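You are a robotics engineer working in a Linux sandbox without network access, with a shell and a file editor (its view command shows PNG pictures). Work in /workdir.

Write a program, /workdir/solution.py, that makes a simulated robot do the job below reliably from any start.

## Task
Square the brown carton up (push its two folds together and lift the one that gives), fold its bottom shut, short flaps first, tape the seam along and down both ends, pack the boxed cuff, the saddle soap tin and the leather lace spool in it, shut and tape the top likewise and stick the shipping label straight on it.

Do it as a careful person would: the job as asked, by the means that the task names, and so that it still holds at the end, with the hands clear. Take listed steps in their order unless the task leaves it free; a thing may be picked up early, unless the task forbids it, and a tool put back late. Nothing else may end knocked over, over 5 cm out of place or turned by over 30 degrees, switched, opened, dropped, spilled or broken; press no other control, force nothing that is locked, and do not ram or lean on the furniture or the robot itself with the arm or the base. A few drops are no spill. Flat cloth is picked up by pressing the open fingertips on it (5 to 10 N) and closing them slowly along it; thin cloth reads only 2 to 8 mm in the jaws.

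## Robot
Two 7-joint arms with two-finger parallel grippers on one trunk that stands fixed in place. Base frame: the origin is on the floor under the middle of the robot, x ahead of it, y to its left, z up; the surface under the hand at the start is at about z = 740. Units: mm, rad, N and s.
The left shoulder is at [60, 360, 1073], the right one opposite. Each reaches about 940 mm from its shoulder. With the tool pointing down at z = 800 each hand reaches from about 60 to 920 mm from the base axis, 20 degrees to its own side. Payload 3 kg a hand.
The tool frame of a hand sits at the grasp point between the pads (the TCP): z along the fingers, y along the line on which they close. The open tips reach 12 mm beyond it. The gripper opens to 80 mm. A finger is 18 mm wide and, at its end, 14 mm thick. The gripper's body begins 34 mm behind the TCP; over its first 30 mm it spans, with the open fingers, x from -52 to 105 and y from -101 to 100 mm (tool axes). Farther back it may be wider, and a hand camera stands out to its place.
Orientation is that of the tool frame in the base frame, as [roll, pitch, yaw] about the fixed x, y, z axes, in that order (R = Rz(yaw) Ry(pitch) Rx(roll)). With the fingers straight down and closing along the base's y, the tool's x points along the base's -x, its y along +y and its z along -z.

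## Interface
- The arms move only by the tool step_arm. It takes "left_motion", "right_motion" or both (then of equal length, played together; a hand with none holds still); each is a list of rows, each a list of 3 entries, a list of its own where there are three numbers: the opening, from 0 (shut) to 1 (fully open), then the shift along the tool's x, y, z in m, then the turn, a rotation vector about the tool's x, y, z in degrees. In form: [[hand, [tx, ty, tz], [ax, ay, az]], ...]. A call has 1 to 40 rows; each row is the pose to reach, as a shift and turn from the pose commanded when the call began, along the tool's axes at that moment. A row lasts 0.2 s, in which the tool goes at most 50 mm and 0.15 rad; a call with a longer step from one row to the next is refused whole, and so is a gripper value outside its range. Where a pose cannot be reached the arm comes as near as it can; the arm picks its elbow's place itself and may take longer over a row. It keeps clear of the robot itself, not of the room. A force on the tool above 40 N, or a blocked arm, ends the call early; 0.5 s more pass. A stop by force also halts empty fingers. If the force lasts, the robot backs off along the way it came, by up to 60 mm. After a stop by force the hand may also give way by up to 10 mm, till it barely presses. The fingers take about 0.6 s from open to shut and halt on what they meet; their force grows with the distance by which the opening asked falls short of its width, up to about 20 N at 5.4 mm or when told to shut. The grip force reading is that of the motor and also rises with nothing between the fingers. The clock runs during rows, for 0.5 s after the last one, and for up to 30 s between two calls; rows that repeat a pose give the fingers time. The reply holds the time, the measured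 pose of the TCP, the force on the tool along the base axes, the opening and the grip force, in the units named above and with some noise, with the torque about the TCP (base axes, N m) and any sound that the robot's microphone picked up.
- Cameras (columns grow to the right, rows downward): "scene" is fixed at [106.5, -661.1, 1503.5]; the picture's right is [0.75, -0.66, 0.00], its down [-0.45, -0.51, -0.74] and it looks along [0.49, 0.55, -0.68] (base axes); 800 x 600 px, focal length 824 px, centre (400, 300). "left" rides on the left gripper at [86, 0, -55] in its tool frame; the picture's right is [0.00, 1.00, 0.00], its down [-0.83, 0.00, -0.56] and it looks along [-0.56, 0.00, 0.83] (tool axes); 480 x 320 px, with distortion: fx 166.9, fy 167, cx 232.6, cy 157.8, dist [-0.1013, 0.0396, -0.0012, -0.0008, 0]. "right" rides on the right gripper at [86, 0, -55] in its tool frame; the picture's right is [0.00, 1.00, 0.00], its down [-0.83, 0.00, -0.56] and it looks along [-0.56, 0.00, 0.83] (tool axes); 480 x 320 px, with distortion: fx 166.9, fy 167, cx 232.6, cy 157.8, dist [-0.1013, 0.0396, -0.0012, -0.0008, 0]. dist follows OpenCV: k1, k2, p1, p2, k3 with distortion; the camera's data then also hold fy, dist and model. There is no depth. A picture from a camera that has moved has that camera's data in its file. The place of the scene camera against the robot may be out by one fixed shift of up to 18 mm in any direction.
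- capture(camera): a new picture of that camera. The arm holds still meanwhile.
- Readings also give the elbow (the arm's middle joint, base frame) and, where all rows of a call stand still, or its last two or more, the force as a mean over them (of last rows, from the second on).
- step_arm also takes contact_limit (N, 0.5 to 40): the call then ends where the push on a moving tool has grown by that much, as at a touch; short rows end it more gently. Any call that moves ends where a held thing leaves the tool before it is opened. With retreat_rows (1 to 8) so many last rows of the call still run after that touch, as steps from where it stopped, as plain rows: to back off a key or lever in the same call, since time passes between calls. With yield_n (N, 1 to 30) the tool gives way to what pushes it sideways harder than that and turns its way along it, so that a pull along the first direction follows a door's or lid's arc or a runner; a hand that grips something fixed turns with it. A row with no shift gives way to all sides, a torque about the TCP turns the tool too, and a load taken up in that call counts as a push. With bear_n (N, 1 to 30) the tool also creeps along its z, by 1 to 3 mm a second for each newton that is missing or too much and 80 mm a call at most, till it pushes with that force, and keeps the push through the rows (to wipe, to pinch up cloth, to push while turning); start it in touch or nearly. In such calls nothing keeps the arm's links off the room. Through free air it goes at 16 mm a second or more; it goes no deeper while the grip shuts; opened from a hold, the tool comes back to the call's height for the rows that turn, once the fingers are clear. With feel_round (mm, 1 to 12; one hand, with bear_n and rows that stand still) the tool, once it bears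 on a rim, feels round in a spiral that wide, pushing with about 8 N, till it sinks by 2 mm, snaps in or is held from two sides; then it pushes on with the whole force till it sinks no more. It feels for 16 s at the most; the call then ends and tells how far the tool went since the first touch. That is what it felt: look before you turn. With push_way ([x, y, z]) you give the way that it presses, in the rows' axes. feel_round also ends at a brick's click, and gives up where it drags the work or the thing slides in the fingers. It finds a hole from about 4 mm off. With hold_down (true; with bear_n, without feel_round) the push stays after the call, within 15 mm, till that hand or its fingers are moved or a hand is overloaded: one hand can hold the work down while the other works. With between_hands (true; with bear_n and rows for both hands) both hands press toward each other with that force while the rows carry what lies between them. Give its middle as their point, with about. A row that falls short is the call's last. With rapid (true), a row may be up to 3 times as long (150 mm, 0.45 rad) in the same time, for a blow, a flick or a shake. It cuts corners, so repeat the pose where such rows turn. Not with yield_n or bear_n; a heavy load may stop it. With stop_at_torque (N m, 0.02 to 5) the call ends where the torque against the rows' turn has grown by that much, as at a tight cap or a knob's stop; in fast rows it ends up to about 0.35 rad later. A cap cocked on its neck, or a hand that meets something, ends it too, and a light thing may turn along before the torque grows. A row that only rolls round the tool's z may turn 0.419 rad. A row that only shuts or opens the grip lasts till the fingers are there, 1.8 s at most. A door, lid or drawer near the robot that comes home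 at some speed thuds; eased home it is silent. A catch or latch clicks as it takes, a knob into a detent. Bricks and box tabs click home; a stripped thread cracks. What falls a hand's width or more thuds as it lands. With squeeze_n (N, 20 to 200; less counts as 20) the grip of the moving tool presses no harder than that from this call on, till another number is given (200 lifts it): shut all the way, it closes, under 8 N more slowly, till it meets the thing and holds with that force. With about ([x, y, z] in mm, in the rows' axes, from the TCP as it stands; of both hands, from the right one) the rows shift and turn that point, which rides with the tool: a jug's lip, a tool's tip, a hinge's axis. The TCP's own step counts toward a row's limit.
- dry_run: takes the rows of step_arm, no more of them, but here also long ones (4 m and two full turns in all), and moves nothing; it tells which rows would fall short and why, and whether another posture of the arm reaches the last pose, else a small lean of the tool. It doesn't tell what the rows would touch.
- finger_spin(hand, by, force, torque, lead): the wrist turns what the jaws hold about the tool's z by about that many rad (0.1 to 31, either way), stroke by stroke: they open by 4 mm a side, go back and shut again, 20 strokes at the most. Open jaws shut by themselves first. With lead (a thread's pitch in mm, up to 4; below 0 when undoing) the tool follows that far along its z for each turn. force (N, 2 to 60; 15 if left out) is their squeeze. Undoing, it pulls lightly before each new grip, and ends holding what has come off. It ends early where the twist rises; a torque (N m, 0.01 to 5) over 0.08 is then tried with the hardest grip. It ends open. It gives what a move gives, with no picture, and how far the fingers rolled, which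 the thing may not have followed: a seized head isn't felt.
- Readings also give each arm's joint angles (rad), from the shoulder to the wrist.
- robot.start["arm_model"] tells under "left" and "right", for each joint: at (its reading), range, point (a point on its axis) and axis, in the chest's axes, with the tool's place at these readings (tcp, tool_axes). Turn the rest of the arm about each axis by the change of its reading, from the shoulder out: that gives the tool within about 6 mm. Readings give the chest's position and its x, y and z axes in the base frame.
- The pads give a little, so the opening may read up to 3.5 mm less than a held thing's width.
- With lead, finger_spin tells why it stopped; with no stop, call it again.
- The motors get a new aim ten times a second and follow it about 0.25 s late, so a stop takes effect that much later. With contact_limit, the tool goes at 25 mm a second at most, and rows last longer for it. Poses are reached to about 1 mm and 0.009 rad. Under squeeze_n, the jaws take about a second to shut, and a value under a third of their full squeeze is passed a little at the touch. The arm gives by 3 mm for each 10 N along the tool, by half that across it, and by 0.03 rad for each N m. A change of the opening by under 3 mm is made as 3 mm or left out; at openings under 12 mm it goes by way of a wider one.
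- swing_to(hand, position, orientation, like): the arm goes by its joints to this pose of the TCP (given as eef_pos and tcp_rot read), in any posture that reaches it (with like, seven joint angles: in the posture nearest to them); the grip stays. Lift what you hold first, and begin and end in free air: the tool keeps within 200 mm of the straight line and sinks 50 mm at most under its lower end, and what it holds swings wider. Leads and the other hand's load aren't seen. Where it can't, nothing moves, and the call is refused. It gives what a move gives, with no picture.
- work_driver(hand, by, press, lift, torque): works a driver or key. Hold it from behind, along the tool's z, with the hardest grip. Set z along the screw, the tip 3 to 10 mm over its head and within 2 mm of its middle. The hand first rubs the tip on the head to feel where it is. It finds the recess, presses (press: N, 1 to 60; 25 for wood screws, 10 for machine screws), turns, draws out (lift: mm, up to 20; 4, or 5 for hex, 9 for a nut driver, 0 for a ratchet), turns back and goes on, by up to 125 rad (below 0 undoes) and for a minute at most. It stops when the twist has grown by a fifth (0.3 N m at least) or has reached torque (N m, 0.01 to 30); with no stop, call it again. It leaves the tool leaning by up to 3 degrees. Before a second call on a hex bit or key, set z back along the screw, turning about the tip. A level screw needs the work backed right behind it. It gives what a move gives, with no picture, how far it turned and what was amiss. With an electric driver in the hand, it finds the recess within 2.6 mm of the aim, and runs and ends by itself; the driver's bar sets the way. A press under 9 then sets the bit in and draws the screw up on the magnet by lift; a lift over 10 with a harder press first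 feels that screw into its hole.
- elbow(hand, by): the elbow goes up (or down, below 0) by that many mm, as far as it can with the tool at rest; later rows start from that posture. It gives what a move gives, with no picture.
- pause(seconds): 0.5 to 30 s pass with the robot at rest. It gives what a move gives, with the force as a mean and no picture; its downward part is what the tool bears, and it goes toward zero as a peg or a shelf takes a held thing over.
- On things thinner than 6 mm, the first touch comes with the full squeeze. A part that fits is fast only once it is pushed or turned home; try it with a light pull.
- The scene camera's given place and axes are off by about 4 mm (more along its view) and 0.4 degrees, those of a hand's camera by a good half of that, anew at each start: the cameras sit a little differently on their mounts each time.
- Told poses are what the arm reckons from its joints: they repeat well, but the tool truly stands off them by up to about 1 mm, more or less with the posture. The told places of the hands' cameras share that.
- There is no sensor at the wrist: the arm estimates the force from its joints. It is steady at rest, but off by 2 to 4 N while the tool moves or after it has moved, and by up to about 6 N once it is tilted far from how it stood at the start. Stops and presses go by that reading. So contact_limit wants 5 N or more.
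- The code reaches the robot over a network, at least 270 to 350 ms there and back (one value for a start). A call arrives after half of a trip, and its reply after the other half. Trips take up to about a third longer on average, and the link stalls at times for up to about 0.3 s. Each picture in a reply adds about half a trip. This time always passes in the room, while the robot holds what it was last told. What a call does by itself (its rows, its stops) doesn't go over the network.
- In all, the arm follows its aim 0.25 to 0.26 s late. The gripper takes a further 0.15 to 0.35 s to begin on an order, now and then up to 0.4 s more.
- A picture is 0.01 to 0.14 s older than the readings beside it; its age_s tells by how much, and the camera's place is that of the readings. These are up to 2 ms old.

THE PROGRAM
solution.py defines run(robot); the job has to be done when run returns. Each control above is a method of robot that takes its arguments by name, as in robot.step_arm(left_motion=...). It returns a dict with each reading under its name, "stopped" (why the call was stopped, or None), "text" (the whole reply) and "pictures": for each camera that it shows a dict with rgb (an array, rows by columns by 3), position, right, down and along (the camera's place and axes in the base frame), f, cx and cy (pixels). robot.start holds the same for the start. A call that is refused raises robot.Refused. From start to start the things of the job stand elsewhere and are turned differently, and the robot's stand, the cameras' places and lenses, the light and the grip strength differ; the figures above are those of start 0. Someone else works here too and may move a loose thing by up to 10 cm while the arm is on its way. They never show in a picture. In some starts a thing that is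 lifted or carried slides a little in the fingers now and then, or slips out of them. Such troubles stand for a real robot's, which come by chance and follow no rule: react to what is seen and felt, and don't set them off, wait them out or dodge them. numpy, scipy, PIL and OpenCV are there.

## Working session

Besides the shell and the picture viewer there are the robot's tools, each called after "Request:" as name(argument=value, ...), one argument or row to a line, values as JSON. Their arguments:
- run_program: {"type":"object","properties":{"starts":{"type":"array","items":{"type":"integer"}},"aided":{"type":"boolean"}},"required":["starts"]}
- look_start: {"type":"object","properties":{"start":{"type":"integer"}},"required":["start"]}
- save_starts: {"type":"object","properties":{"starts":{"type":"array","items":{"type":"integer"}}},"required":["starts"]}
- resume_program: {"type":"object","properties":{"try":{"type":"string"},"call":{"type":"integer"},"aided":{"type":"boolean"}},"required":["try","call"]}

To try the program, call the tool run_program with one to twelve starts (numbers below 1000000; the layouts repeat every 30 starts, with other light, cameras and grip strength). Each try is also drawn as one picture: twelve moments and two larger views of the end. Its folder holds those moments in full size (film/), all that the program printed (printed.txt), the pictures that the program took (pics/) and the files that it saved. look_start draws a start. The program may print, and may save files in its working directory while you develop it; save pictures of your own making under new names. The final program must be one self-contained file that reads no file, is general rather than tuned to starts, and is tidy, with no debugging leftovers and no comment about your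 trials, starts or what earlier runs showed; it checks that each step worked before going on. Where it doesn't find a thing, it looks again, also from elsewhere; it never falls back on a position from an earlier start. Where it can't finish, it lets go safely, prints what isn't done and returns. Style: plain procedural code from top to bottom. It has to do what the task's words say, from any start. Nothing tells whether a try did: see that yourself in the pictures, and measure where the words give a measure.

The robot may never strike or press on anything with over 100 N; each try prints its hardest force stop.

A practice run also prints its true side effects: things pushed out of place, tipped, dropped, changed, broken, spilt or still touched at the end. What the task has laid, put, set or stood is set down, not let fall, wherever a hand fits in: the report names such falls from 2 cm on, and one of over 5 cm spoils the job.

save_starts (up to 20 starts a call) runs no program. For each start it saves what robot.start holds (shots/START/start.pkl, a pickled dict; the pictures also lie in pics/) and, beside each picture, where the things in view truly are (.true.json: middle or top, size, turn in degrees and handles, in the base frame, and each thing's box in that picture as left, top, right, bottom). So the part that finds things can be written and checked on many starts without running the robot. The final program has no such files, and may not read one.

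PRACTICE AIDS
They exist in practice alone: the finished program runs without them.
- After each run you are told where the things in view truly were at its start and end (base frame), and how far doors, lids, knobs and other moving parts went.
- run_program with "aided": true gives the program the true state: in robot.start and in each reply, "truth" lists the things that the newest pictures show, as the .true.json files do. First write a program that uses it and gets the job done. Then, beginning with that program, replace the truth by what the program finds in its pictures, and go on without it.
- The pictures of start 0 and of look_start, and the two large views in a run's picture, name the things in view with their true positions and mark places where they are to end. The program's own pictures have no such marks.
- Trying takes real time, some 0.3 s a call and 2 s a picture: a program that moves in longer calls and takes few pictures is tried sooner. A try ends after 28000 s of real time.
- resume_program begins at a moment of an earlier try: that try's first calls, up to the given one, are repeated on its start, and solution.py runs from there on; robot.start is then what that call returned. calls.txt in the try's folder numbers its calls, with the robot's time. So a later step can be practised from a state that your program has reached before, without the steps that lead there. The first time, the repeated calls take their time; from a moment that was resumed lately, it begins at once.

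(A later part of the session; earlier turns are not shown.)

Request:
run_program(
  starts=[12,17,1,6],
  aided=true,
)

```text
start 12: the program crashed; ended at 1152 s after 488 calls; force stops 1, the hardest at 58 N; side effects: order label is still touched; picture: runs/078_start12/film.png
truly, at the start (base frame, mm): brown carton middle [381.0, 202.0, 742.0], turned -97.0 degrees; boxed cuff middle [598.0, 256.0, 758.0], turned -72.0 degrees; brown carton inside top [337.0, 207.0, 818.0], turned -97.0 degrees; saddle soap tin middle [469.0, 357.0, 753.0], turned -92.0 degrees; leather lace spool middle [321.0, 435.0, 758.0], turned 46.0 degrees; shipping label middle [455.0, -283.0, 815.0], turned -88.0 degrees; brown carton back top flap middle [452.0, 43.0, 751.0], turned to 0.0 degrees (shut 90.0, open 0.0); brown carton front top flap middle [469.0, 192.0, 742.0], turned to 0.0 degrees (shut 90.0, open 0.0); brown carton back wall middle [364.0, 53.0, 751.0], turned to 178.0 degrees (shut 90.0, open 0.0); brown carton left top flap middle [469.0, 222.0, 748.0], turned to 0.0 degrees (shut 90.0, open 0.0); carton leaflet middle [760.0, 79.0, 873.0], turned -89.0 degrees; brown carton left wall middle [384.0, 232.0, 748.0], turned to 2.0 degrees (shut 90.0, open 0.0); brown carton back bottom flap middle [276.0, 63.0, 751.0], turned to 0.0 degrees (shut 90.0, open 0.0); brown carton front bottom flap middle [293.0, 212.0, 742.0], turned to 0.0 degrees (shut 90.0, open 0.0); brown carton left bottom flap middle [300.0, 241.0, 748.0], turned to 0.0 degrees (shut 90.0, open 0.0); card bundle middle [740.0, 525.0, 761.0], turned -90.0 degrees
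truly, at the end (base frame, mm): brown carton middle [465.0, 95.0, 792.0], turned 179.0 degrees; shipping label middle [487.0, 84.0, 983.0], turned -93.0 degrees; brown carton front top flap middle [466.0, 134.0, 843.0], turned to 90.3 degrees (shut 90.0, open 0.0); brown carton left top flap middle [532.0, 170.0, 839.0], turned to 90.1 degrees (shut 90.0, open 0.0); brown carton right top flap middle [395.0, 175.0, 837.0], turned to 93.0 degrees (shut 90.0, open 0.0); brown carton back top flap middle [461.0, 211.0, 843.0], turned to 90.3 degrees (shut 90.0, open 0.0); brown carton right wall middle [356.0, 174.0, 792.0], turned to 87.5 degrees (shut 90.0, open 0.0); brown carton back wall middle [461.0, 249.0, 792.0], turned to 92.5 degrees (shut 90.0, open 0.0); red tape gun middle [364.0, -124.0, 769.0], turned 84.0 degrees; carton leaflet middle [760.0, 79.0, 873.0], turned -89.0 degrees; label feeder middle [480.0, -282.0, 777.0], turned -88.0 degrees
truly, parts that move: brown carton back top flap turns from 90 (shut) to 0 (open) degrees: 0 at the start, -67 to 90.3 on the way, 90.3 at the end; brown carton front top flap turns from 90 (shut) to 0 (open) degrees: 0 at the start, -66.9 to 90.3 on the way, 90.3 at the end; brown carton back wall turns from 90 (shut) to 0 (open) degrees: 178 at the start, 45 to 178 on the way, 92.5 at the end; brown carton left top flap turns from 90 (shut) to 0 (open) degrees: 0 at the start, 0 to 148.3 on the way, 90.1 at the end; brown carton left wall turns from 90 (shut) to 0 (open) degrees: 2 at the start, 2 to 135 on the way, 87.5 at the end; brown carton back bottom flap turns from 90 (shut) to 0 (open) degrees: 0 at the start, -0.1 to 90.3 on the way, 90 at the end; brown carton front bottom flap turns from 90 (shut) to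 0 (open) degrees: 0 at the start, 0 to 90.4 on the way, 90 at the end; brown carton left bottom flap turns from 90 (shut) to 0 (open) degrees: 0 at the start, 0 to 153.8 on the way, 90.4 at the end
!! [1152] ['swing:260', 'hover:267'] stopped in row 11 (right hand): the force on the tool passed its limit at 58 N (the readings are from after th []
handy [ 376. -163.  740.] 84.0 from [ 336. -363.  740.]
handy [ 376. -163.  740.] 84.0 from [ 336. -363.  740.]
[1139] label pinched roll 35 gap 0.4 q=[ 0.48  0.04 -0.07  2.75 -1.4   0.75  0.24]: L e=[0, 0, 1] F=[2, 1, 1] R e=[0, -1, 0] F=[2, -2, -1]
in hand [-2.  5. 58.] [[418.0, -284.0, 927.0], -88.0, 68, [874.0, 980.0]] -88.0

0 [[490.0, 88.0, 983.0], -93.0, 66, [929.0, 1037.0]]
Traceback (most recent call last):
  File "solution.py", line 4, in run
    try: dev.whole(robot)
         ~~~~~~~~~^^^^^^^
  File "/workdir/dev.py", line 128, in whole
    stick_label(c,u,room); slide_gun(room,room['gun home']); _,c,u=P.find_box(('labelled',),c,u,MID_ON_BOTTOM); log(label_now()); park('right'); park('left')
    ~~~~~~~~~~~^^^^^^^^^^
  File "prog.py", line 891, in stick_label
    hover("right", [laying(68, 60), laying(68), laying(0)], height=FREE - 40)
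    ~~~~~^^^^^^^^^^^^^^^^^^^^^^^^^^^^^^^^^^^^^^^^^^^^^^^^^^^^^^^^^^^^^^^^^^^^
  File "prog.py", line 267, in hover
    swing(hand, level(p, max(height, p[2])), R, [pose[:2] for pose in poses])
    ~~~~~^^^^^^^^^^^^^^^^^^^^^^^^^^^^^^^^^^^^^^^^^^^^^^^^^^^^^^^^^^^^^^^^^^^^
  File "prog.py", line 260, in swing
    need(go(hand, (p, R)), f"the {hand} hand could not get to {p.round()}")
    ~~~~^^^^^^^^^^^^^^^^^^^^^^^^^^^^^^^^^^^^^^^^^^^^^^^^^^^^^^^^^^^^^^^^^^^
  File "prog.py", line 241, in need
    raise Unfinished(complaint)
P.Unfinished: the right hand could not get to [ 473.  138. 1040.]

start 17: the program ran to its end; ended at 1191 s after 528 calls; force stops 0; side effects: none; picture: runs/078_start17/film.png
truly, at the start (base frame, mm): brown carton middle [433.0, 187.0, 742.0], turned -69.0 degrees; boxed cuff middle [402.0, 429.0, 758.0], turned 146.0 degrees; brown carton inside top [392.0, 171.0, 818.0], turned -69.0 degrees; saddle soap tin middle [581.0, 230.0, 753.0], turned -96.0 degrees; leather lace spool middle [534.0, 462.0, 758.0], turned -5.0 degrees; shipping label middle [499.0, -350.0, 815.0], turned -59.0 degrees; brown carton back bottom flap middle [403.0, 15.0, 751.0], turned to 0.0 degrees (shut 90.0, open 0.0); brown carton back wall middle [486.0, 46.0, 751.0], turned to 178.0 degrees (shut 90.0, open 0.0); brown carton back top flap middle [569.0, 78.0, 751.0], turned to 0.0 degrees (shut 90.0, open 0.0); red tape gun middle [299.0, -264.0, 769.0], turned 91.0 degrees; brown carton front bottom flap middle [350.0, 155.0, 742.0], turned to 0.0 degrees (shut 90.0, open 0.0); brown carton left bottom flap middle [343.0, 185.0, 748.0], turned to 0.0 degrees (shut 90.0, open 0.0); card bundle middle [740.0, 475.0, 761.0], turned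 -90.0 degrees; brown carton left top flap middle [502.0, 245.0, 748.0], turned to 0.0 degrees (shut 90.0, open 0.0); brown carton left wall middle [423.0, 215.0, 748.0], turned to 2.0 degrees (shut 90.0, open 0.0); carton leaflet middle [740.0, 31.0, 873.0], turned -95.0 degrees
truly, at the end (base frame, mm): brown carton middle [458.0, 44.0, 792.0], turned 178.0 degrees; shipping label middle [453.0, 84.0, 845.0], turned -92.0 degrees; brown carton back top flap middle [455.0, 159.0, 843.0], turned to 90.2 degrees (shut 90.0, open 0.0); label feeder middle [521.0, -337.0, 777.0], turned -59.0 degrees; brown carton back wall middle [456.0, 197.0, 792.0], turned to 92.5 degrees (shut 90.0, open 0.0); brown carton right top flap middle [388.0, 124.0, 838.0], turned to 92.0 degrees (shut 90.0, open 0.0); red tape gun middle [301.0, -261.0, 769.0], turned 91.0 degrees; brown carton left top flap middle [525.0, 117.0, 838.0], turned to 91.7 degrees (shut 90.0, open 0.0); brown carton front top flap middle [459.0, 82.0, 843.0], turned to 90.3 degrees (shut 90.0, open 0.0); brown carton right wall middle [350.0, 124.0, 792.0], turned to 87.5 degrees (shut 90.0, open 0.0); brown carton left wall middle [564.0, 118.0, 792.0], turned to 87.5 degrees (shut 90.0, open 0.0)
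truly, parts that move: brown carton back bottom flap turns from 90 (shut) to 0 (open) degrees: 0 at the start, -0.5 to 90.3 on the way, 90 at the end; brown carton back wall turns from 90 (shut) to 0 (open) degrees: 178 at the start, 45 to 178 on the way, 92.5 at the end; brown carton back top flap turns from 90 (shut) to 0 (open) degrees: 0 at the start, -66.5 to 90.4 on the way, 90.2 at the end; brown carton front bottom flap turns from 90 (shut) to 0 (open) degrees: 0 at the start, 0 to 90.4 on the way, 90 at the end; brown carton left bottom flap turns from 90 (shut) to 0 (open) degrees: 0 at the start, 0 to 153 on the way, 89.7 at the end; brown carton left top flap turns from 90 (shut) to 0 (open) degrees: 0 at the start, 0 to 151.5 on the way, 91.7 at the end; brown carton left wall turns from 90 (shut) to 0 (open) degrees: 2 at the start, 2 to 135 on the way, 87.5 at the end; brown carton front top flap turns from 90 (shut) to 0 (open) degrees: 0 at the start, -66.8 to 90.4 on the way, 90.3 at the end
!! [1142] ['swing:260', 'hover:267'] None ['right hand out of reach, approached as far as the arm can: row 13 (row 13: the arm would meet the other arm; short by 6.0 mm and 0.175 rad)']
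!! [1145] ['stick_label:907'] None ['right hand out of reach, approached as far as the arm can: row 1 (row 1: the arm would meet the other arm; short by 9.0 mm and 0.0 rad)']
!! [1146] ['stick_label:908'] None ['right hand out of reach, approached as far as the arm can: row 1 (row 1: the arm would meet the other arm; short by 4.0 mm and 0.0 rad)']
!! [1147] ['stick_label:910'] None ['right hand out of reach, approached as far as the arm can: row 1 (row 1: the arm would meet the other arm; short by 27.0 mm and 0.0 rad)']
!! [1162] ['rise:247', 'stick_label:911'] None ['right hand out of reach, approached as far as the arm can: row 5 (row 5: the arm would meet the other arm; short by 4.0 mm and 0.0 rad)']
handy [ 398. -203.  740.] 91.0 from [ 318. -303.  740.]
handy [ 398. -203.  740.] 91.0 from [ 318. -303.  740.]
[1103] label pinched roll -35 gap 0.3 q=[-0.24  0.19 -0.01  2.53  1.02  0.92 -3.36]: L e=[-1, 0, 0] F=[0, 0, -1] R e=[0, 0, 0] F=[0, 3, 1]
in hand [ 3.  4. 58.] [[468.0, -371.0, 928.0], -60.0, 68, [875.0, 981.0]] -59.0
[1126] laid: L e=[-1, 0, 0] F=[0, 2, 0] R e=[-3, 1, 2] F=[-1, 3, 7]
[1184] box labelled: [457. 121.] off [6. 0.] yaw -2 (-1) z=792.0 btf=90 bw=92 ftf=90 lbf=90 ltf=92 lw=88 rtf=92 rw=88

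0 [[453.0, 84.0, 845.0], -92.0, 0, [845.0, 845.0]]

start 1: the program ran to its end; ended at 1167 s after 525 calls; force stops 1, the hardest at 40 N; side effects: none; picture: runs/078_start1/film.png
truly, at the start (base frame, mm): brown carton middle [463.0, 122.0, 742.0], turned -115.0 degrees; boxed cuff middle [368.0, 339.0, 758.0], turned 144.0 degrees; brown carton inside top [423.0, 141.0, 818.0], turned -115.0 degrees; saddle soap tin middle [610.0, 279.0, 753.0], turned -47.0 degrees; leather lace spool middle [496.0, 427.0, 758.0], turned 37.0 degrees; shipping label middle [515.0, -341.0, 815.0], turned -81.0 degrees; brown carton back top flap middle [479.0, -52.0, 751.0], turned to 0.0 degrees (shut 90.0, open 0.0); brown carton front top flap middle [544.0, 84.0, 742.0], turned to 0.0 degrees (shut 90.0, open 0.0); brown carton left top flap middle [553.0, 112.0, 748.0], turned to 0.0 degrees (shut 90.0, open 0.0); brown carton back wall middle [399.0, -14.0, 751.0], turned to 178.0 degrees (shut 90.0, open 0.0); brown carton left wall middle [476.0, 149.0, 748.0], turned to 2.0 degrees (shut 90.0, open 0.0); carton leaflet middle [835.0, 0.0, 873.0], turned -87.0 degrees; brown carton back bottom flap middle [319.0, 25.0, 751.0], turned to 0.0 degrees (shut 90.0, open 0.0); card bundle middle [790.0, 475.0, 761.0], turned -90.0 degrees; brown carton front bottom flap middle [383.0, 160.0, 742.0], turned to 0.0 degrees (shut 90.0, open 0.0); brown carton left bottom flap middle [400.0, 185.0, 748.0], turned to 0.0 degrees (shut 90.0, open 0.0)
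truly, at the end (base frame, mm): brown carton middle [499.0, 45.0, 792.0], turned -180.0 degrees; leather lace spool middle [473.0, 586.0, 758.0], turned 13.0 degrees; shipping label middle [496.0, 86.0, 845.0], turned -90.0 degrees; red tape gun middle [381.0, -328.0, 769.0], turned 94.0 degrees; brown carton back top flap middle [491.0, 160.0, 843.0], turned to 90.2 degrees (shut 90.0, open 0.0); label feeder middle [541.0, -337.0, 777.0], turned -81.0 degrees; brown carton right top flap middle [426.0, 122.0, 838.0], turned to 91.7 degrees (shut 90.0, open 0.0); brown carton back wall middle [491.0, 198.0, 792.0], turned to 92.5 degrees (shut 90.0, open 0.0); brown carton right wall middle [388.0, 121.0, 792.0], turned to 87.5 degrees (shut 90.0, open 0.0); brown carton left top flap middle [564.0, 120.0, 838.0], turned to 91.6 degrees (shut 90.0, open 0.0); brown carton front top flap middle [498.0, 83.0, 843.0], turned to 90.3 degrees (shut 90.0, open 0.0); brown carton left wall middle [602.0, 122.0, 792.0], turned to 87.5 degrees (shut 90.0, open 0.0)
truly, parts that move: brown carton back top flap turns from 90 (shut) to 0 (open) degrees: 0 at the start, -67.5 to 90.4 on the way, 90.2 at the end; brown carton front top flap turns from 90 (shut) to 0 (open) degrees: 0 at the start, -68.3 to 90.4 on the way, 90.3 at the end; brown carton left top flap turns from 90 (shut) to 0 (open) degrees: 0 at the start, -1.3 to 151 on the way, 91.6 at the end; brown carton back wall turns from 90 (shut) to 0 (open) degrees: 178 at the start, 45 to 178 on the way, 92.5 at the end; brown carton left wall turns from 90 (shut) to 0 (open) degrees: 2 at the start, 2 to 135 on the way, 87.5 at the end; brown carton back bottom flap turns from 90 (shut) to 0 (open) degrees: 0 at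 the start, 0 to 90.4 on the way, 90 at the end; brown carton front bottom flap turns from 90 (shut) to 0 (open) degrees: 0 at the start, 0 to 90.4 on the way, 90 at the end; brown carton left bottom flap turns from 90 (shut) to 0 (open) degrees: 0 at the start, 0 to 153.4 on the way, 90 at the end
!! [154] ['touch:232', 'square_up:434'] stopped in row 6 (left hand): the force on the tool passed its limit at 40 N (the readings are from after the  []
!! [760] ['set_down_inside:815', 'pack:832'] stopped in row 9 (left hand): the held thing left the tool; the commanded pose is now the measured one []
!! [1118] ['swing:260', 'hover:267'] None ['right hand out of reach, approached as far as the arm can: row 13 (row 13: the arm would meet the other arm; short by 6.0 mm and 0.157 rad)']
!! [1122] ['stick_label:907'] None ['right hand out of reach, approached as far as the arm can: row 1 (row 1: the arm would meet the other arm; short by 12.0 mm and 0.0 rad)']
!! [1122] ['stick_label:908'] None ['right hand out of reach, approached as far as the arm can: row 1 (row 1: the arm would meet the other arm; short by 4.0 mm and 0.0 rad)']
!! [1124] ['stick_label:910'] None ['right hand out of reach, approached as far as the arm can: row 1 (row 1: the arm would meet the other arm; short by 28.0 mm and 0.0 rad)']
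!! [1138] ['rise:247', 'stick_label:911'] None ['right hand out of reach, approached as far as the arm can: row 5 (row 5: the arm would meet the other arm; short by 13.0 mm and 0.0 rad)']
handy [ 419. -238.  740.] 93.0 from [ 399. -368.  740.]
handy [ 419. -238.  740.] 93.0 from [ 399. -368.  740.]
[1080] label pinched roll -35 gap 0.4 q=[-0.15  0.13  0.01  2.62  1.44  0.73 -3.31]: L e=[0, 0, 0] F=[0, 0, -1] R e=[0, 0, 1] F=[-2, 0, 1]
in hand [ 1.  4. 60.] [[479.0, -347.0, 927.0], -81.0, 68, [874.0, 979.0]] -81.0
[1102] laid: L e=[0, 0, 1] F=[0, 0, -3] R e=[-1, 0, 4] F=[1, 0, 9]
[1161] box labelled: [495. 122.] off [2. 0.] yaw 0 (0) z=792.0 bbf=90 btf=90 bw=92 fbf=90 ftf=90 lbf=90 ltf=92 lw=88 rtf=92 rw=88

0 [[496.0, 86.0, 845.0], -90.0, 0, [845.0, 845.0]]

start 6: the program crashed; ended at 160 s after 83 calls; force stops 0; side effects: none; picture: runs/078_start6/film.png
truly, at the start (base frame, mm): brown carton middle [400.0, -5.0, 742.0], turned -90.0 degrees; boxed cuff middle [530.0, 195.0, 758.0], turned -54.0 degrees; brown carton inside top [355.0, -5.0, 818.0], turned -90.0 degrees; saddle soap tin middle [503.0, 327.0, 753.0], turned 15.0 degrees; leather lace spool middle [398.0, 284.0, 758.0], turned -162.0 degrees; shipping label middle [510.0, -465.0, 815.0], turned -90.0 degrees; carton leaflet middle [769.0, -115.0, 873.0], turned -90.0 degrees; card bundle middle [740.0, 325.0, 761.0], turned -90.0 degrees; brown carton back top flap middle [489.0, -155.0, 751.0], turned to 0.0 degrees (shut 90.0, open 0.0); brown carton right top flap middle [485.0, -185.0, 744.0], turned to -0.0 degrees (shut 90.0, open 0.0); brown carton front top flap middle [489.0, -5.0, 742.0], turned to 0.0 degrees (shut 90.0, open 0.0); brown carton back wall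 middle [400.0, -155.0, 751.0], turned to 178.0 degrees (shut 90.0, open 0.0); brown carton left top flap middle [485.0, 25.0, 748.0], turned to 0.0 degrees (shut 90.0, open 0.0); brown carton right wall middle [400.0, -185.0, 744.0], turned to 2.0 degrees (shut 90.0, open 0.0); label feeder middle [536.0, -465.0, 777.0], turned -90.0 degrees; brown carton left wall middle [400.0, 25.0, 748.0], turned to 2.0 degrees (shut 90.0, open 0.0)
truly, at the end (base frame, mm): brown carton middle [400.0, -5.0, 742.0], turned -90.0 degrees; boxed cuff middle [530.0, 195.0, 758.0], turned -54.0 degrees; brown carton inside top [355.0, -5.0, 818.0], turned -90.0 degrees; saddle soap tin middle [426.0, 458.0, 753.0], turned 0.0 degrees; leather lace spool middle [396.0, 301.0, 758.0], turned -168.0 degrees; shipping label middle [510.0, -465.0, 815.0], turned -90.0 degrees; brown carton left wall middle [400.0, 25.0, 748.0], turned to 2.0 degrees (shut 90.0, open 0.0); brown carton left top flap middle [485.0, 25.0, 748.0], turned to 0.0 degrees (shut 90.0, open 0.0); label feeder middle [536.0, -465.0, 777.0], turned -90.0 degrees; brown carton left bottom flap middle [315.0, 25.0, 748.0], turned to 0.0 degrees (shut 90.0, open 0.0); card bundle middle [740.0, 325.0, 761.0], turned -90.0 degrees; brown carton front top flap middle [489.0, -5.0, 742.0], turned to 0.0 degrees (shut 90.0, open 0.0); red tape gun middle [340.0, -481.0, 769.0], turned 90.0 degrees; brown carton front bottom flap middle [311.0, -5.0, 742.0], turned to 0.0 degrees (shut 90.0, open 0.0); brown carton right top flap middle [485.0, -185.0, 744.0], turned to -0.0 degrees (shut 90.0, open 0.0); brown carton right wall middle [400.0, -185.0, 744.0], turned to 2.0 degrees (shut 90.0, open 0.0)
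truly, parts that move: brown carton back top flap turns from 90 (shut) to 0 (open) degrees: 0 at the start, 0 to 0 on the way, 0 at the end; brown carton right top flap turns from 90 (shut) to 0 (open) degrees: -0 at the start, -0 to -0 on the way, -0 at the end; brown carton front top flap turns from 90 (shut) to 0 (open) degrees: 0 at the start, 0 to 0 on the way, 0 at the end; brown carton back wall turns from 90 (shut) to 0 (open) degrees: 178 at the start, 178 to 178 on the way, 178 at the end; brown carton left top flap turns from 90 (shut) to 0 (open) degrees: 0 at the start, 0 to 0 on the way, 0 at the end; brown carton right wall turns from 90 (shut) to 0 (open) degrees: 2 at the start, 2 to 2 on the way, 2 at the end; brown carton left wall turns from 90 (shut) to 0 (open) degrees: 2 at the start, 2 to 2 on the way, 2 at the end; brown carton back bottom flap turns from 90 (shut) to 0 (open) degrees: 0 at the start, 0 to 0 on the way, 0 at the end

0 [[510.0, -465.0, 815.0], -90.0, 0, [814.0, 816.0]]
Traceback (most recent call last):
  File "solution.py", line 4, in run
    try: dev.whole(robot)
         ~~~~~~~~~^^^^^^^
  File "/workdir/dev.py", line 121, in whole
    clear_the_bench(room); log('cleared',now['t']); slide_flat(room,goal); c,u=square_up(room)
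    ~~~~~~~~~~~~~~~^^^^^^
  File "prog.py", line 385, in clear_the_bench
    set_aside(name, vec(room["front"] + 85 + 120 * near_to_far.index(name), room["left"] - 62, 0), room)
    ~~~~~~~~~^^^^^^^^^^^^^^^^^^^^^^^^^^^^^^^^^^^^^^^^^^^^^^^^^^^^^^^^^^^^^^^^^^^^^^^^^^^^^^^^^^^^^^^^^^^
  File "prog.py", line 366, in set_aside
    p, R, lean = pick_up(name, room, (GOODS_LEAN, 0, -GOODS_LEAN))
                 ~~~~~~~^^^^^^^^^^^^^^^^^^^^^^^^^^^^^^^^^^^^^^^^^^
  File "prog.py", line 360, in pick_up
    raise Unfinished(f"the {name} could not be picked up")
P.Unfinished: the leather lace spool could not be picked up
```

```bash
cd /workdir && ls && wc -l src/*.py dev.py && cat src/1_base.py
```

```text
__pycache__
dev.py
kin.py
last.sh
lib.py
mont.py
pics
runs
shots
solution.py
src
start0
tmp
viz.py
  276 src/1_base.py
  635 src/3_job.py
  128 dev.py
 1039 total
"""Square, fold, tape, pack, shut and label a carton with two arms. Lengths in mm, angles in degrees."""
import itertools

import cv2
import numpy as np
from scipy.optimize import least_squares
from scipy.spatial.transform import Rotation

X, Y, Z = np.eye(3)
HANDS = ("left", "right")
SIDE = {"left": Y, "right": -Y}
TABLE = 740.0
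FREE = TABLE + 340          # height at which a hand passes over everything on the table

# The carton: half length and half width between the middles of its walls, and so on.
HALF_LONG, HALF_WIDE, WALL, FLAP, CARD = 106.7, 76.7, 101.0, 76.0, 3.5
FLAT_LONG, FLAT_WIDE, FLAT_TOP = 360.0, 254.0, TABLE + 11
MID_ON_FLAPS = TABLE + 126  # height of the walls' middle while it stands on open flaps
MID_ON_BOTTOM = TABLE + 53  # the same while it stands on its shut bottom

robot = None
now = {}                    # the newest readings
aim = {}                    # for each hand the place, orientation and opening last commanded
heard = []                  # the sounds picked up so far


class Unfinished(Exception):
    """A step did not work and the job cannot go on."""


# ---------------------------------------------------------------- geometry

def vec(*numbers):
    return np.array(numbers, float)


def unit(v):
    return np.asarray(v, float) / np.linalg.norm(v)


def sin(degrees):
    return np.sin(np.radians(degrees))


def cos(degrees):
    return np.cos(np.radians(degrees))


def rot(axis, degrees):
    return Rotation.from_rotvec(unit(axis) * np.radians(degrees)).as_matrix()


def heading(degrees):
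    return vec(cos(degrees), sin(degrees), 0)


def yaw_of(direction):
    return np.degrees(np.arctan2(direction[1], direction[0]))


def wrap(degrees, period=360):
    return (degrees + period / 2) % period - period / 2


def level(point, height):
    return vec(point[0], point[1], height)


def apart(a, b):
    """Distance as seen from above."""
    return np.hypot(a[0] - b[0], a[1] - b[1])


def tool(fingers, camera):
    """Orientation with the fingers pointing one way and the camera standing out toward another."""
    z = unit(fingers)
    x = unit(camera - z * (camera @ z))
    return np.column_stack([x, np.cross(z, x), z])


DOWN = tool(-Z, -X)


# ---------------------------------------------------------------- arm postures

def forward(hand, q):
    """Tool pose at these joint angles, with a point and the direction of each joint's axis."""
    model = now["arm_model"][hand]
    R, shift, points, axes = np.eye(3), np.array(now["chest position"], float), [], []
    for angle, rest, point, axis in zip(q, model["at"], np.array(model["point"]), np.array(model["axis"])):
        points.append(R @ point + shift)
        axes.append(R @ axis)
        step = cv2.Rodrigues(axis * (angle - rest))[0]
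        shift, R = shift + R @ (point - step @ point), R @ step
    return R @ model["tcp"] + shift, R @ np.array(model["tool_axes"]).T, np.array(points), np.array(axes)


def solve_arm(hand, p, R, seed):
    """Joint angles near the seed that reach a pose with the elbow up and off the limits, and their cost."""
    low, high = np.array(now["arm_model"][hand]["range"]).T

    def cramp(q):
        return np.maximum(q - high + 0.4, 0) - np.maximum(low + 0.4 - q, 0)

    def residual(q):
        p0, R0 = forward(hand, q)[:2]
        return np.r_[(p0 - p) / 15, 20 * cv2.Rodrigues(R0 @ R.T)[0].ravel(), 2 * cramp(q), 0.6 * q[2]]

    def slope(q):
        p0, _, points, axes = forward(hand, q)
        return np.vstack([np.cross(axes, p0 - points).T / 15, 20 * axes.T,
                          np.diag(2.0 * (cramp(q) != 0)), 0.6 * np.eye(7)[2]])

    fit = least_squares(residual, np.clip(seed, low + 0.01, high - 0.01), slope, (low, high), max_nfev=40, ftol=1e-3)
    return fit.x, fit.cost


def posture(hand, poses):
    """The joint angles for the first of these poses from which the arm follows all of them most easily."""
    best = (np.inf, None)
    for q5, q7 in itertools.product((0, -1.7, 1.7), (-2.6, -0.8, 1.0)):
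        first, worst = solve_arm(hand, *poses[0], vec(0, 0.2, 0, 2.1, q5, 0.8, q7))
        q = first
        for p, R in poses[1:]:
            if worst < best[0]:
                before = q
                q, cost = solve_arm(hand, p, R, q)
                worst = max(worst, cost + max(0, np.abs(q - before).max() - 1.8))
        worst += 0.01 * abs(first[4]) + 0.6 * max(0, abs(first[4]) - 1.9)
        if worst < best[0]:
            best = (worst, first)
    return best


# ---------------------------------------------------------------- moving

def place(hand):
    return np.array(now[hand + "_eef_pos"], float)


def facing(hand):
    return Rotation.from_euler("xyz", now[hand + "_tcp_rot"]).as_matrix()


def force(hand):
    return np.array(now[hand + "_wrist_force"], float)


def gap(hand):
    return now[hand + "_finger_gap"]


def take_in(reply):
    now.update(reply)
    heard.extend(line for line in reply["text"].splitlines() if "heard" in line)
    return reply


def stay(hand):
    """Take the pose where the hand stands as the one commanded."""
    aim[hand] = (place(hand), facing(hand), aim[hand][2])


def begin(the_robot):
    global robot
    robot = the_robot
    now.update(robot.start)
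    for hand in HANDS:
        aim[hand] = (place(hand), facing(hand), min(1.0, gap(hand) / 80))


def rows_through(ways, step, turn):
    """Cut each hand's waypoints (place, orientation, opening; None keeps one) into rows that run together."""
    last = {hand: aim[hand] for hand in ways}
    rows = {hand: [] for hand in ways}
    for i in range(max(map(len, ways.values()))):
        goal, spin, count = {}, {}, 1
        for hand, points in ways.items():
            point = points[min(i, len(points) - 1)]
            point = point if isinstance(point, tuple) else (point,)
            goal[hand] = tuple(old if new is None else new for new, old in itertools.zip_longest(point, last[hand]))
            spin[hand] = Rotation.from_matrix(last[hand][1].T @ goal[hand][1]).as_rotvec()
            need = max(np.linalg.norm(goal[hand][0] - last[hand][0]) / step, np.linalg.norm(spin[hand]) / turn)
            count = max(count, int(np.ceil(need - 1e-6)))
        for hand in ways:
            (p0, R0, _), (p1, _, opening) = last[hand], goal[hand]
            for share in np.arange(1, count + 1) / count:
                rows[hand].append((p0 + share * (p1 - p0), R0 @ cv2.Rodrigues(share * spin[hand])[0], opening))
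        last = goal
    return rows


def move(ways, step=40, turn=0.13, rest=0, **options):
    """Move one or both hands through waypoints. Tells whether they got there without being stopped."""
    rows = rows_through(ways, step, turn)
    rows = {hand: rows[hand] + rows[hand][-1:] * rest for hand in rows}
    for first in range(0, len(rows[next(iter(rows))]), 40):
        motions = {}
        for hand in rows:
            p0, R0, _ = aim[hand]
            motions[hand + "_motion"] = [
                [float(opening), (R0.T @ (p - p0) / 1000).tolist(),
                 Rotation.from_matrix(R0.T @ R).as_rotvec(degrees=True).tolist()]
                for p, R, opening in rows[hand][first:first + 40]]
        reply = take_in(robot.step_arm(**motions, **options))
        for hand in rows:
            aim[hand] = rows[hand][first:first + 40][-1]
        fell_short = "out of reach" in reply["text"] and any(
            np.linalg.norm(place(hand) - aim[hand][0]) > 12 for hand in rows)
        if reply["stopped"] or fell_short:
            for hand in rows:
                stay(hand)
            return False
    return True


def go(hand, *points, **options):
    return move({hand: points}, **options)


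def together(pairs, **options):
    """Move both hands through waypoints given as (left, right) pairs."""
    return move(dict(zip(HANDS, zip(*pairs))), **options)


def grip(hand, opening):
    go(hand, (None, None, opening), rest=6)


def touch(hand, goal, push=6):
    """Move slowly toward the goal. Tells whether the hand met something on the way."""
    return not go(hand, goal, step=2.5, contact_limit=push)


def wait(seconds):
    take_in(robot.pause(seconds=seconds))


def need(condition, complaint):
    if not condition:
        raise Unfinished(complaint)


def rise(hand, height=FREE):
    stay(hand)
    if place(hand)[2] < height - 5:
        go(hand, level(place(hand), height))


def swing(hand, p, R, then=()):
    """Go through free air to a pose, in a posture that also suits the poses that follow."""
    q = posture(hand, [(p, R), *then])[1]
    try:
        take_in(robot.swing_to(hand=hand, position=p.tolist(), like=q.tolist(),
                               orientation=Rotation.from_matrix(R).as_euler("xyz").tolist()))
    except robot.Refused:
        pass
    stay(hand)
    if np.linalg.norm(place(hand) - p) > 3 or np.trace(facing(hand).T @ R) < 2.999:
        need(go(hand, (p, R)), f"the {hand} hand could not get to {p.round()}")


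def hover(hand, poses, opening=None, height=FREE):
    """Bring the hand over the first of these poses, ready to go through them."""
    rise(hand, height)
    p, R = poses[0][:2]
    swing(hand, level(p, max(height, p[2])), R, [pose[:2] for pose in poses])
    if opening is not None and opening != aim[hand][2]:
        go(hand, (None, None, opening), rest=2)


def park(hand):
    rise(hand)
    swing(hand, vec(400, 0, FREE + 20) + 380 * SIDE[hand], DOWN)
```

```bash
cd /workdir && cat dev.py
```

```text
import sys,pickle,json,numpy as np,glob,types
P=types.ModuleType('P')
src=''.join(open(f).read() for f in sorted(glob.glob('/workdir/src/*.py')))
open('prog.py','w').write(src)
exec(compile(src,'prog.py','exec'),P.__dict__)
globals().update({k:v for k,v in P.__dict__.items() if not k.startswith('__')})
T={}
def log(*a): print(*a,file=open('log.txt','a'))
P.log=log
def truth():
    return {t['name']:t for t in now.get('truth',[])}
def parts():
    s=''
    for n,t in sorted(truth().items()):
        if 'now' in t: s+=''.join(w[0] for w in n.split()[2:]).replace('f','F',0)+f"={t['now']:.0f} "
    return s
def trace(tag='',hands=HANDS):
    s=f"[{now['t']:.0f}] {tag}:"
    for h in hands: s+=f" {h[0].upper()} e={(place(h)-aim[h][0]).round().astype(int).tolist()} F={force(h).round().astype(int).tolist()}"
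    s+=' '+' '.join(x.split('heard')[1].strip(': ')[:30] for x in heard[trace.n:]); trace.n=len(heard)
    log(s)
trace.n=0
P.trace=trace
_take=P.take_in
def take_in(r):
    _take(r); T.update(truth())
    bad=[l for l in r['text'].split('\n') if 'out of reach' in l]
    if (r['stopped'] and 'as much as was asked' not in r['stopped']) or bad:
        f=sys._getframe(1); st=[]
        while f and len(st)<5:
            if f.f_code.co_filename=='prog.py' and f.f_code.co_name not in('move','go','together'): st.append(f'{f.f_code.co_name}:{f.f_lineno}')
            f=f.f_back
        log('!!',st[:2]); print(f"!! [{r['t']:.0f}]",st[:2],str(r['stopped'])[:110],[b[:150] for b in bad])
    return r
P.take_in=take_in
def start(robot,gl=None,gr=None):
    P.begin(robot); T.update(truth())
    if 'arm_model' not in now: now['arm_model']=pickle.load(open('/workdir/shots/0/start.pkl','rb'))['arm_model']
    for h,g in zip(HANDS,(gl,gr)):
        if g is not None: aim[h]=(*aim[h][:2],g)
NP=[0]
def cap(c,name=None,**meta):
    r=take_in(P.robot.capture(camera=c)); pic=r['pictures'][c]
    if name:
        name=f'v{NP[0]:02d}_{name}'.replace(' ','_'); NP[0]+=1
        cv2.imwrite(name+'.png',np.asarray(pic['rgb'])[:,:,::-1])
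        d={k:(np.asarray(v).tolist()) for k,v in pic.items() if k!='rgb'}; d['truth']=now.get('truth'); d['tcp']=[place(c).tolist(),facing(c).tolist()] if c!='scene' else None
        d.update({k:np.asarray(v).tolist() for k,v in meta.items()})
        json.dump(d,open(name+'.json','w'))
    return pic
LOOK=tool(-Z*cos(19)-X*sin(19),-X)
def look(h,target,height,name,**meta):
    p=level(target,height)-LOOK@vec(86,0,-55)
    o=HANDS[h=='left']
    if apart(place(o),p)<300: park(o)
    hover(h,[(p,LOOK)],1,min(FREE,p[2])); go(h,p,rest=1); return cap(h,name,**meta)
def tflat():
    t=truth()['brown carton inside']; u=heading(t['yaw']); return level(t['top'],TABLE)+75*u+44.5*np.cross(Z,u),u
def tgood(n): t=T[n]; return level(t['centre'],TABLE),heading(t['yaw'])
def tgun():
    t=T['red tape gun']; n=heading(t['yaw']); return level(t['handles'][0],TABLE)+54*n,n
def tbox():
    W={}
    for cam in (None,'scene','right'):
        if cam: cap(cam)
        t=truth(); W.update({k:vec(*t[f'brown carton {k} wall']['centre']) for k in('left','right','back') if f'brown carton {k} wall' in t})
        if 'brown carton' in t: W['front']=vec(*t['brown carton']['centre'])
        if len(W)>=3: break
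    fb=[k for k in('back','front') if k in W]; lr=[k for k in('left','right') if k in W]
    if len(lr)==2: c=(W['right']+W['left'])/2
    elif len(fb)==2: c=(W['front']+W['back'])/2
    elif fb and lr:
        d=W[lr[0]]-W[fb[0]]; u=heading(T['brown carton inside']['yaw']); c=W[lr[0]]-u*np.sign(u@d)*HALF_LONG
    else: raise Exception('walls unseen '+str(list(t)))
    if lr and abs((W[lr[0]]-c)[2])<40: return level(c,TABLE),unit(level(W[lr[0]]-c,0)),c[2]
    if abs((W[fb[0]]-c)[2])<20: return level(c,TABLE),np.cross(unit(level(W[fb[0]]-c,0)),Z),c[2]
    raise Exception('yaw unseen '+str(W))
def use_truth():
    P.GOODS={'boxed cuff':(85,55,36),'saddle soap tin':(54,54,27),'leather lace spool':(50,50,36)}
    def survey():
        park('left'); park('right')
        look('right',vec(410,-340,0),TABLE+400,'surveyR'); look('left',vec(410,340,0),TABLE+400,'surveyL'); look('left',vec(410,30,0),TABLE+400,'surveyM'); cap('scene','surveyS')
        if 'card bundle' not in T or 'carton leaflet' not in T: look('left',vec(620,300,0),TABLE+400,'surveyF')
        b=T['card bundle']['centre']; l=T['carton leaflet']; back=heading(l['yaw']+90)
        back=heading(wrap(l['yaw'],90))
        return dict(front=b[0]-520,left=b[1]+195,leaflet=(level(l['centre'],TABLE)-80*back,back),goods={n:tgood(n) for n in P.GOODS},flat=tflat(),gun=tgun(),label=(vec(*T['shipping label']['centre']),heading(T['shipping label']['yaw']+90)))
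    def find_good(n,room): cap('left',n.split()[-1]); return tgood(n)
    def find_flat(room): look('left',room['flat'][0],TABLE+330,'flat'); log('flat',tflat()[0].round(),yaw_of(tflat()[1]).round()); return tflat()
    def find_gun(room): cap('right','gun'); return tgun()
    def find_box(states,centre,along,mid=MID_ON_FLAPS):
        look('left',centre,mid+330,states[0],mid=mid,guess=[centre,along]); go('left',place('left')+90*Z,rest=1); cap('left',states[0]+' high',mid=mid,guess=[centre,along]); ps=parts(); c,u,z=tbox(); u=u*np.sign(u@along)
        state=states[0]
        if len(states)>1: state=min(states,key=lambda s:abs(z-{'lying':819,'standing':866,'bottom up':866,'on its end':848,'upright':793}[s]))
        log(f"[{now['t']:.0f}] box {state}: {c[:2].round()} off {(c-centre)[:2].round()} yaw {yaw_of(u):.0f} ({yaw_of(along):.0f}) z={z}",ps); return state,c,u
    for k,f in locals().items(): setattr(P,k,f); globals()[k]=f
def save(room): pickle.dump(room,open('room.pkl','wb'))
def load(run):
    room=pickle.load(open(f'/workdir/runs/{run}/room.pkl','rb')); room.setdefault('gun home',room['gun']); return room

def plan(room):
    front,mid=room['front'],room['left']-620
    foot,back=room['leaflet']; y=max(mid+70,70,room['label'][0][1]+420); room['gun home']=room['gun']
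    room['spot']=vec(np.clip(foot[0]-(y-foot[1])*back[1]/back[0]-215,420,490),y,TABLE); log('spot',room['spot'].round())
    nose=room['gun'][0]+195*room['gun'][1]
    return vec(front+175,max(mid+80,nose[1]+310,room['label'][0][1]+390),TABLE)
def ends(c,u,top,tag=''):
    for s,n in((1,'far'),(-1,'near')):
        R=rot(Y,-12*(s>0))@tool(-Z*cos(19)+Y*sin(19),Y)
        p=level(c+s*u*215,top+90)-R@vec(86,0,-55)
        hover('left',[(p,R)],1,top+130); go('left',p,rest=1); cap('left',n+tag)
    rise('left')
def label_now():
    t=truth().get('shipping label'); return t and [t[k] for k in('centre','yaw','tilt','foot_top_z')]
P.label_now=label_now; P.cap=cap
def find_label(room):
    look('right',room['label'][0],TABLE+260,'label'); return vec(*T['shipping label']['centre']),heading(T['shipping label']['yaw']+90)
P.find_label=find_label

def whole(robot):
    start(robot); use_truth(); room=P.survey(); goal=plan(room); save(room)
    clear_the_bench(room); log('cleared',now['t']); slide_flat(room,goal); c,u=square_up(room)
    c,u=stand_bottom_up(c,u,room['spot']); c,u=shut_and_tape(c,u,MID_ON_FLAPS,room,0); slide_gun(room,room['gun home']); save(room)
    c,u=turn_upright(c,u,room['spot']); spread_long_flaps(c,u); room['flat']=None; park('right')
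    _,c,u=P.find_box(('spread',),c,u,MID_ON_BOTTOM); pack(c,u,room)
    _,c,u=P.find_box(('packed',),c,u,MID_ON_BOTTOM); log([(n,T[n]['centre'],T[n].get('tilt')) for n in P.GOODS])
    c,u=swivel(c,u,MID_ON_BOTTOM,room['spot'],Y,SPREAD); _,c,u=P.find_box(('packed',),c,u,MID_ON_BOTTOM)
    c,u=shut_and_tape(c,u,MID_ON_BOTTOM,room,SPREAD); save(room); u=u*np.sign(u[0])
    stick_label(c,u,room); slide_gun(room,room['gun home']); _,c,u=P.find_box(('labelled',),c,u,MID_ON_BOTTOM); log(label_now()); park('right'); park('left')
```

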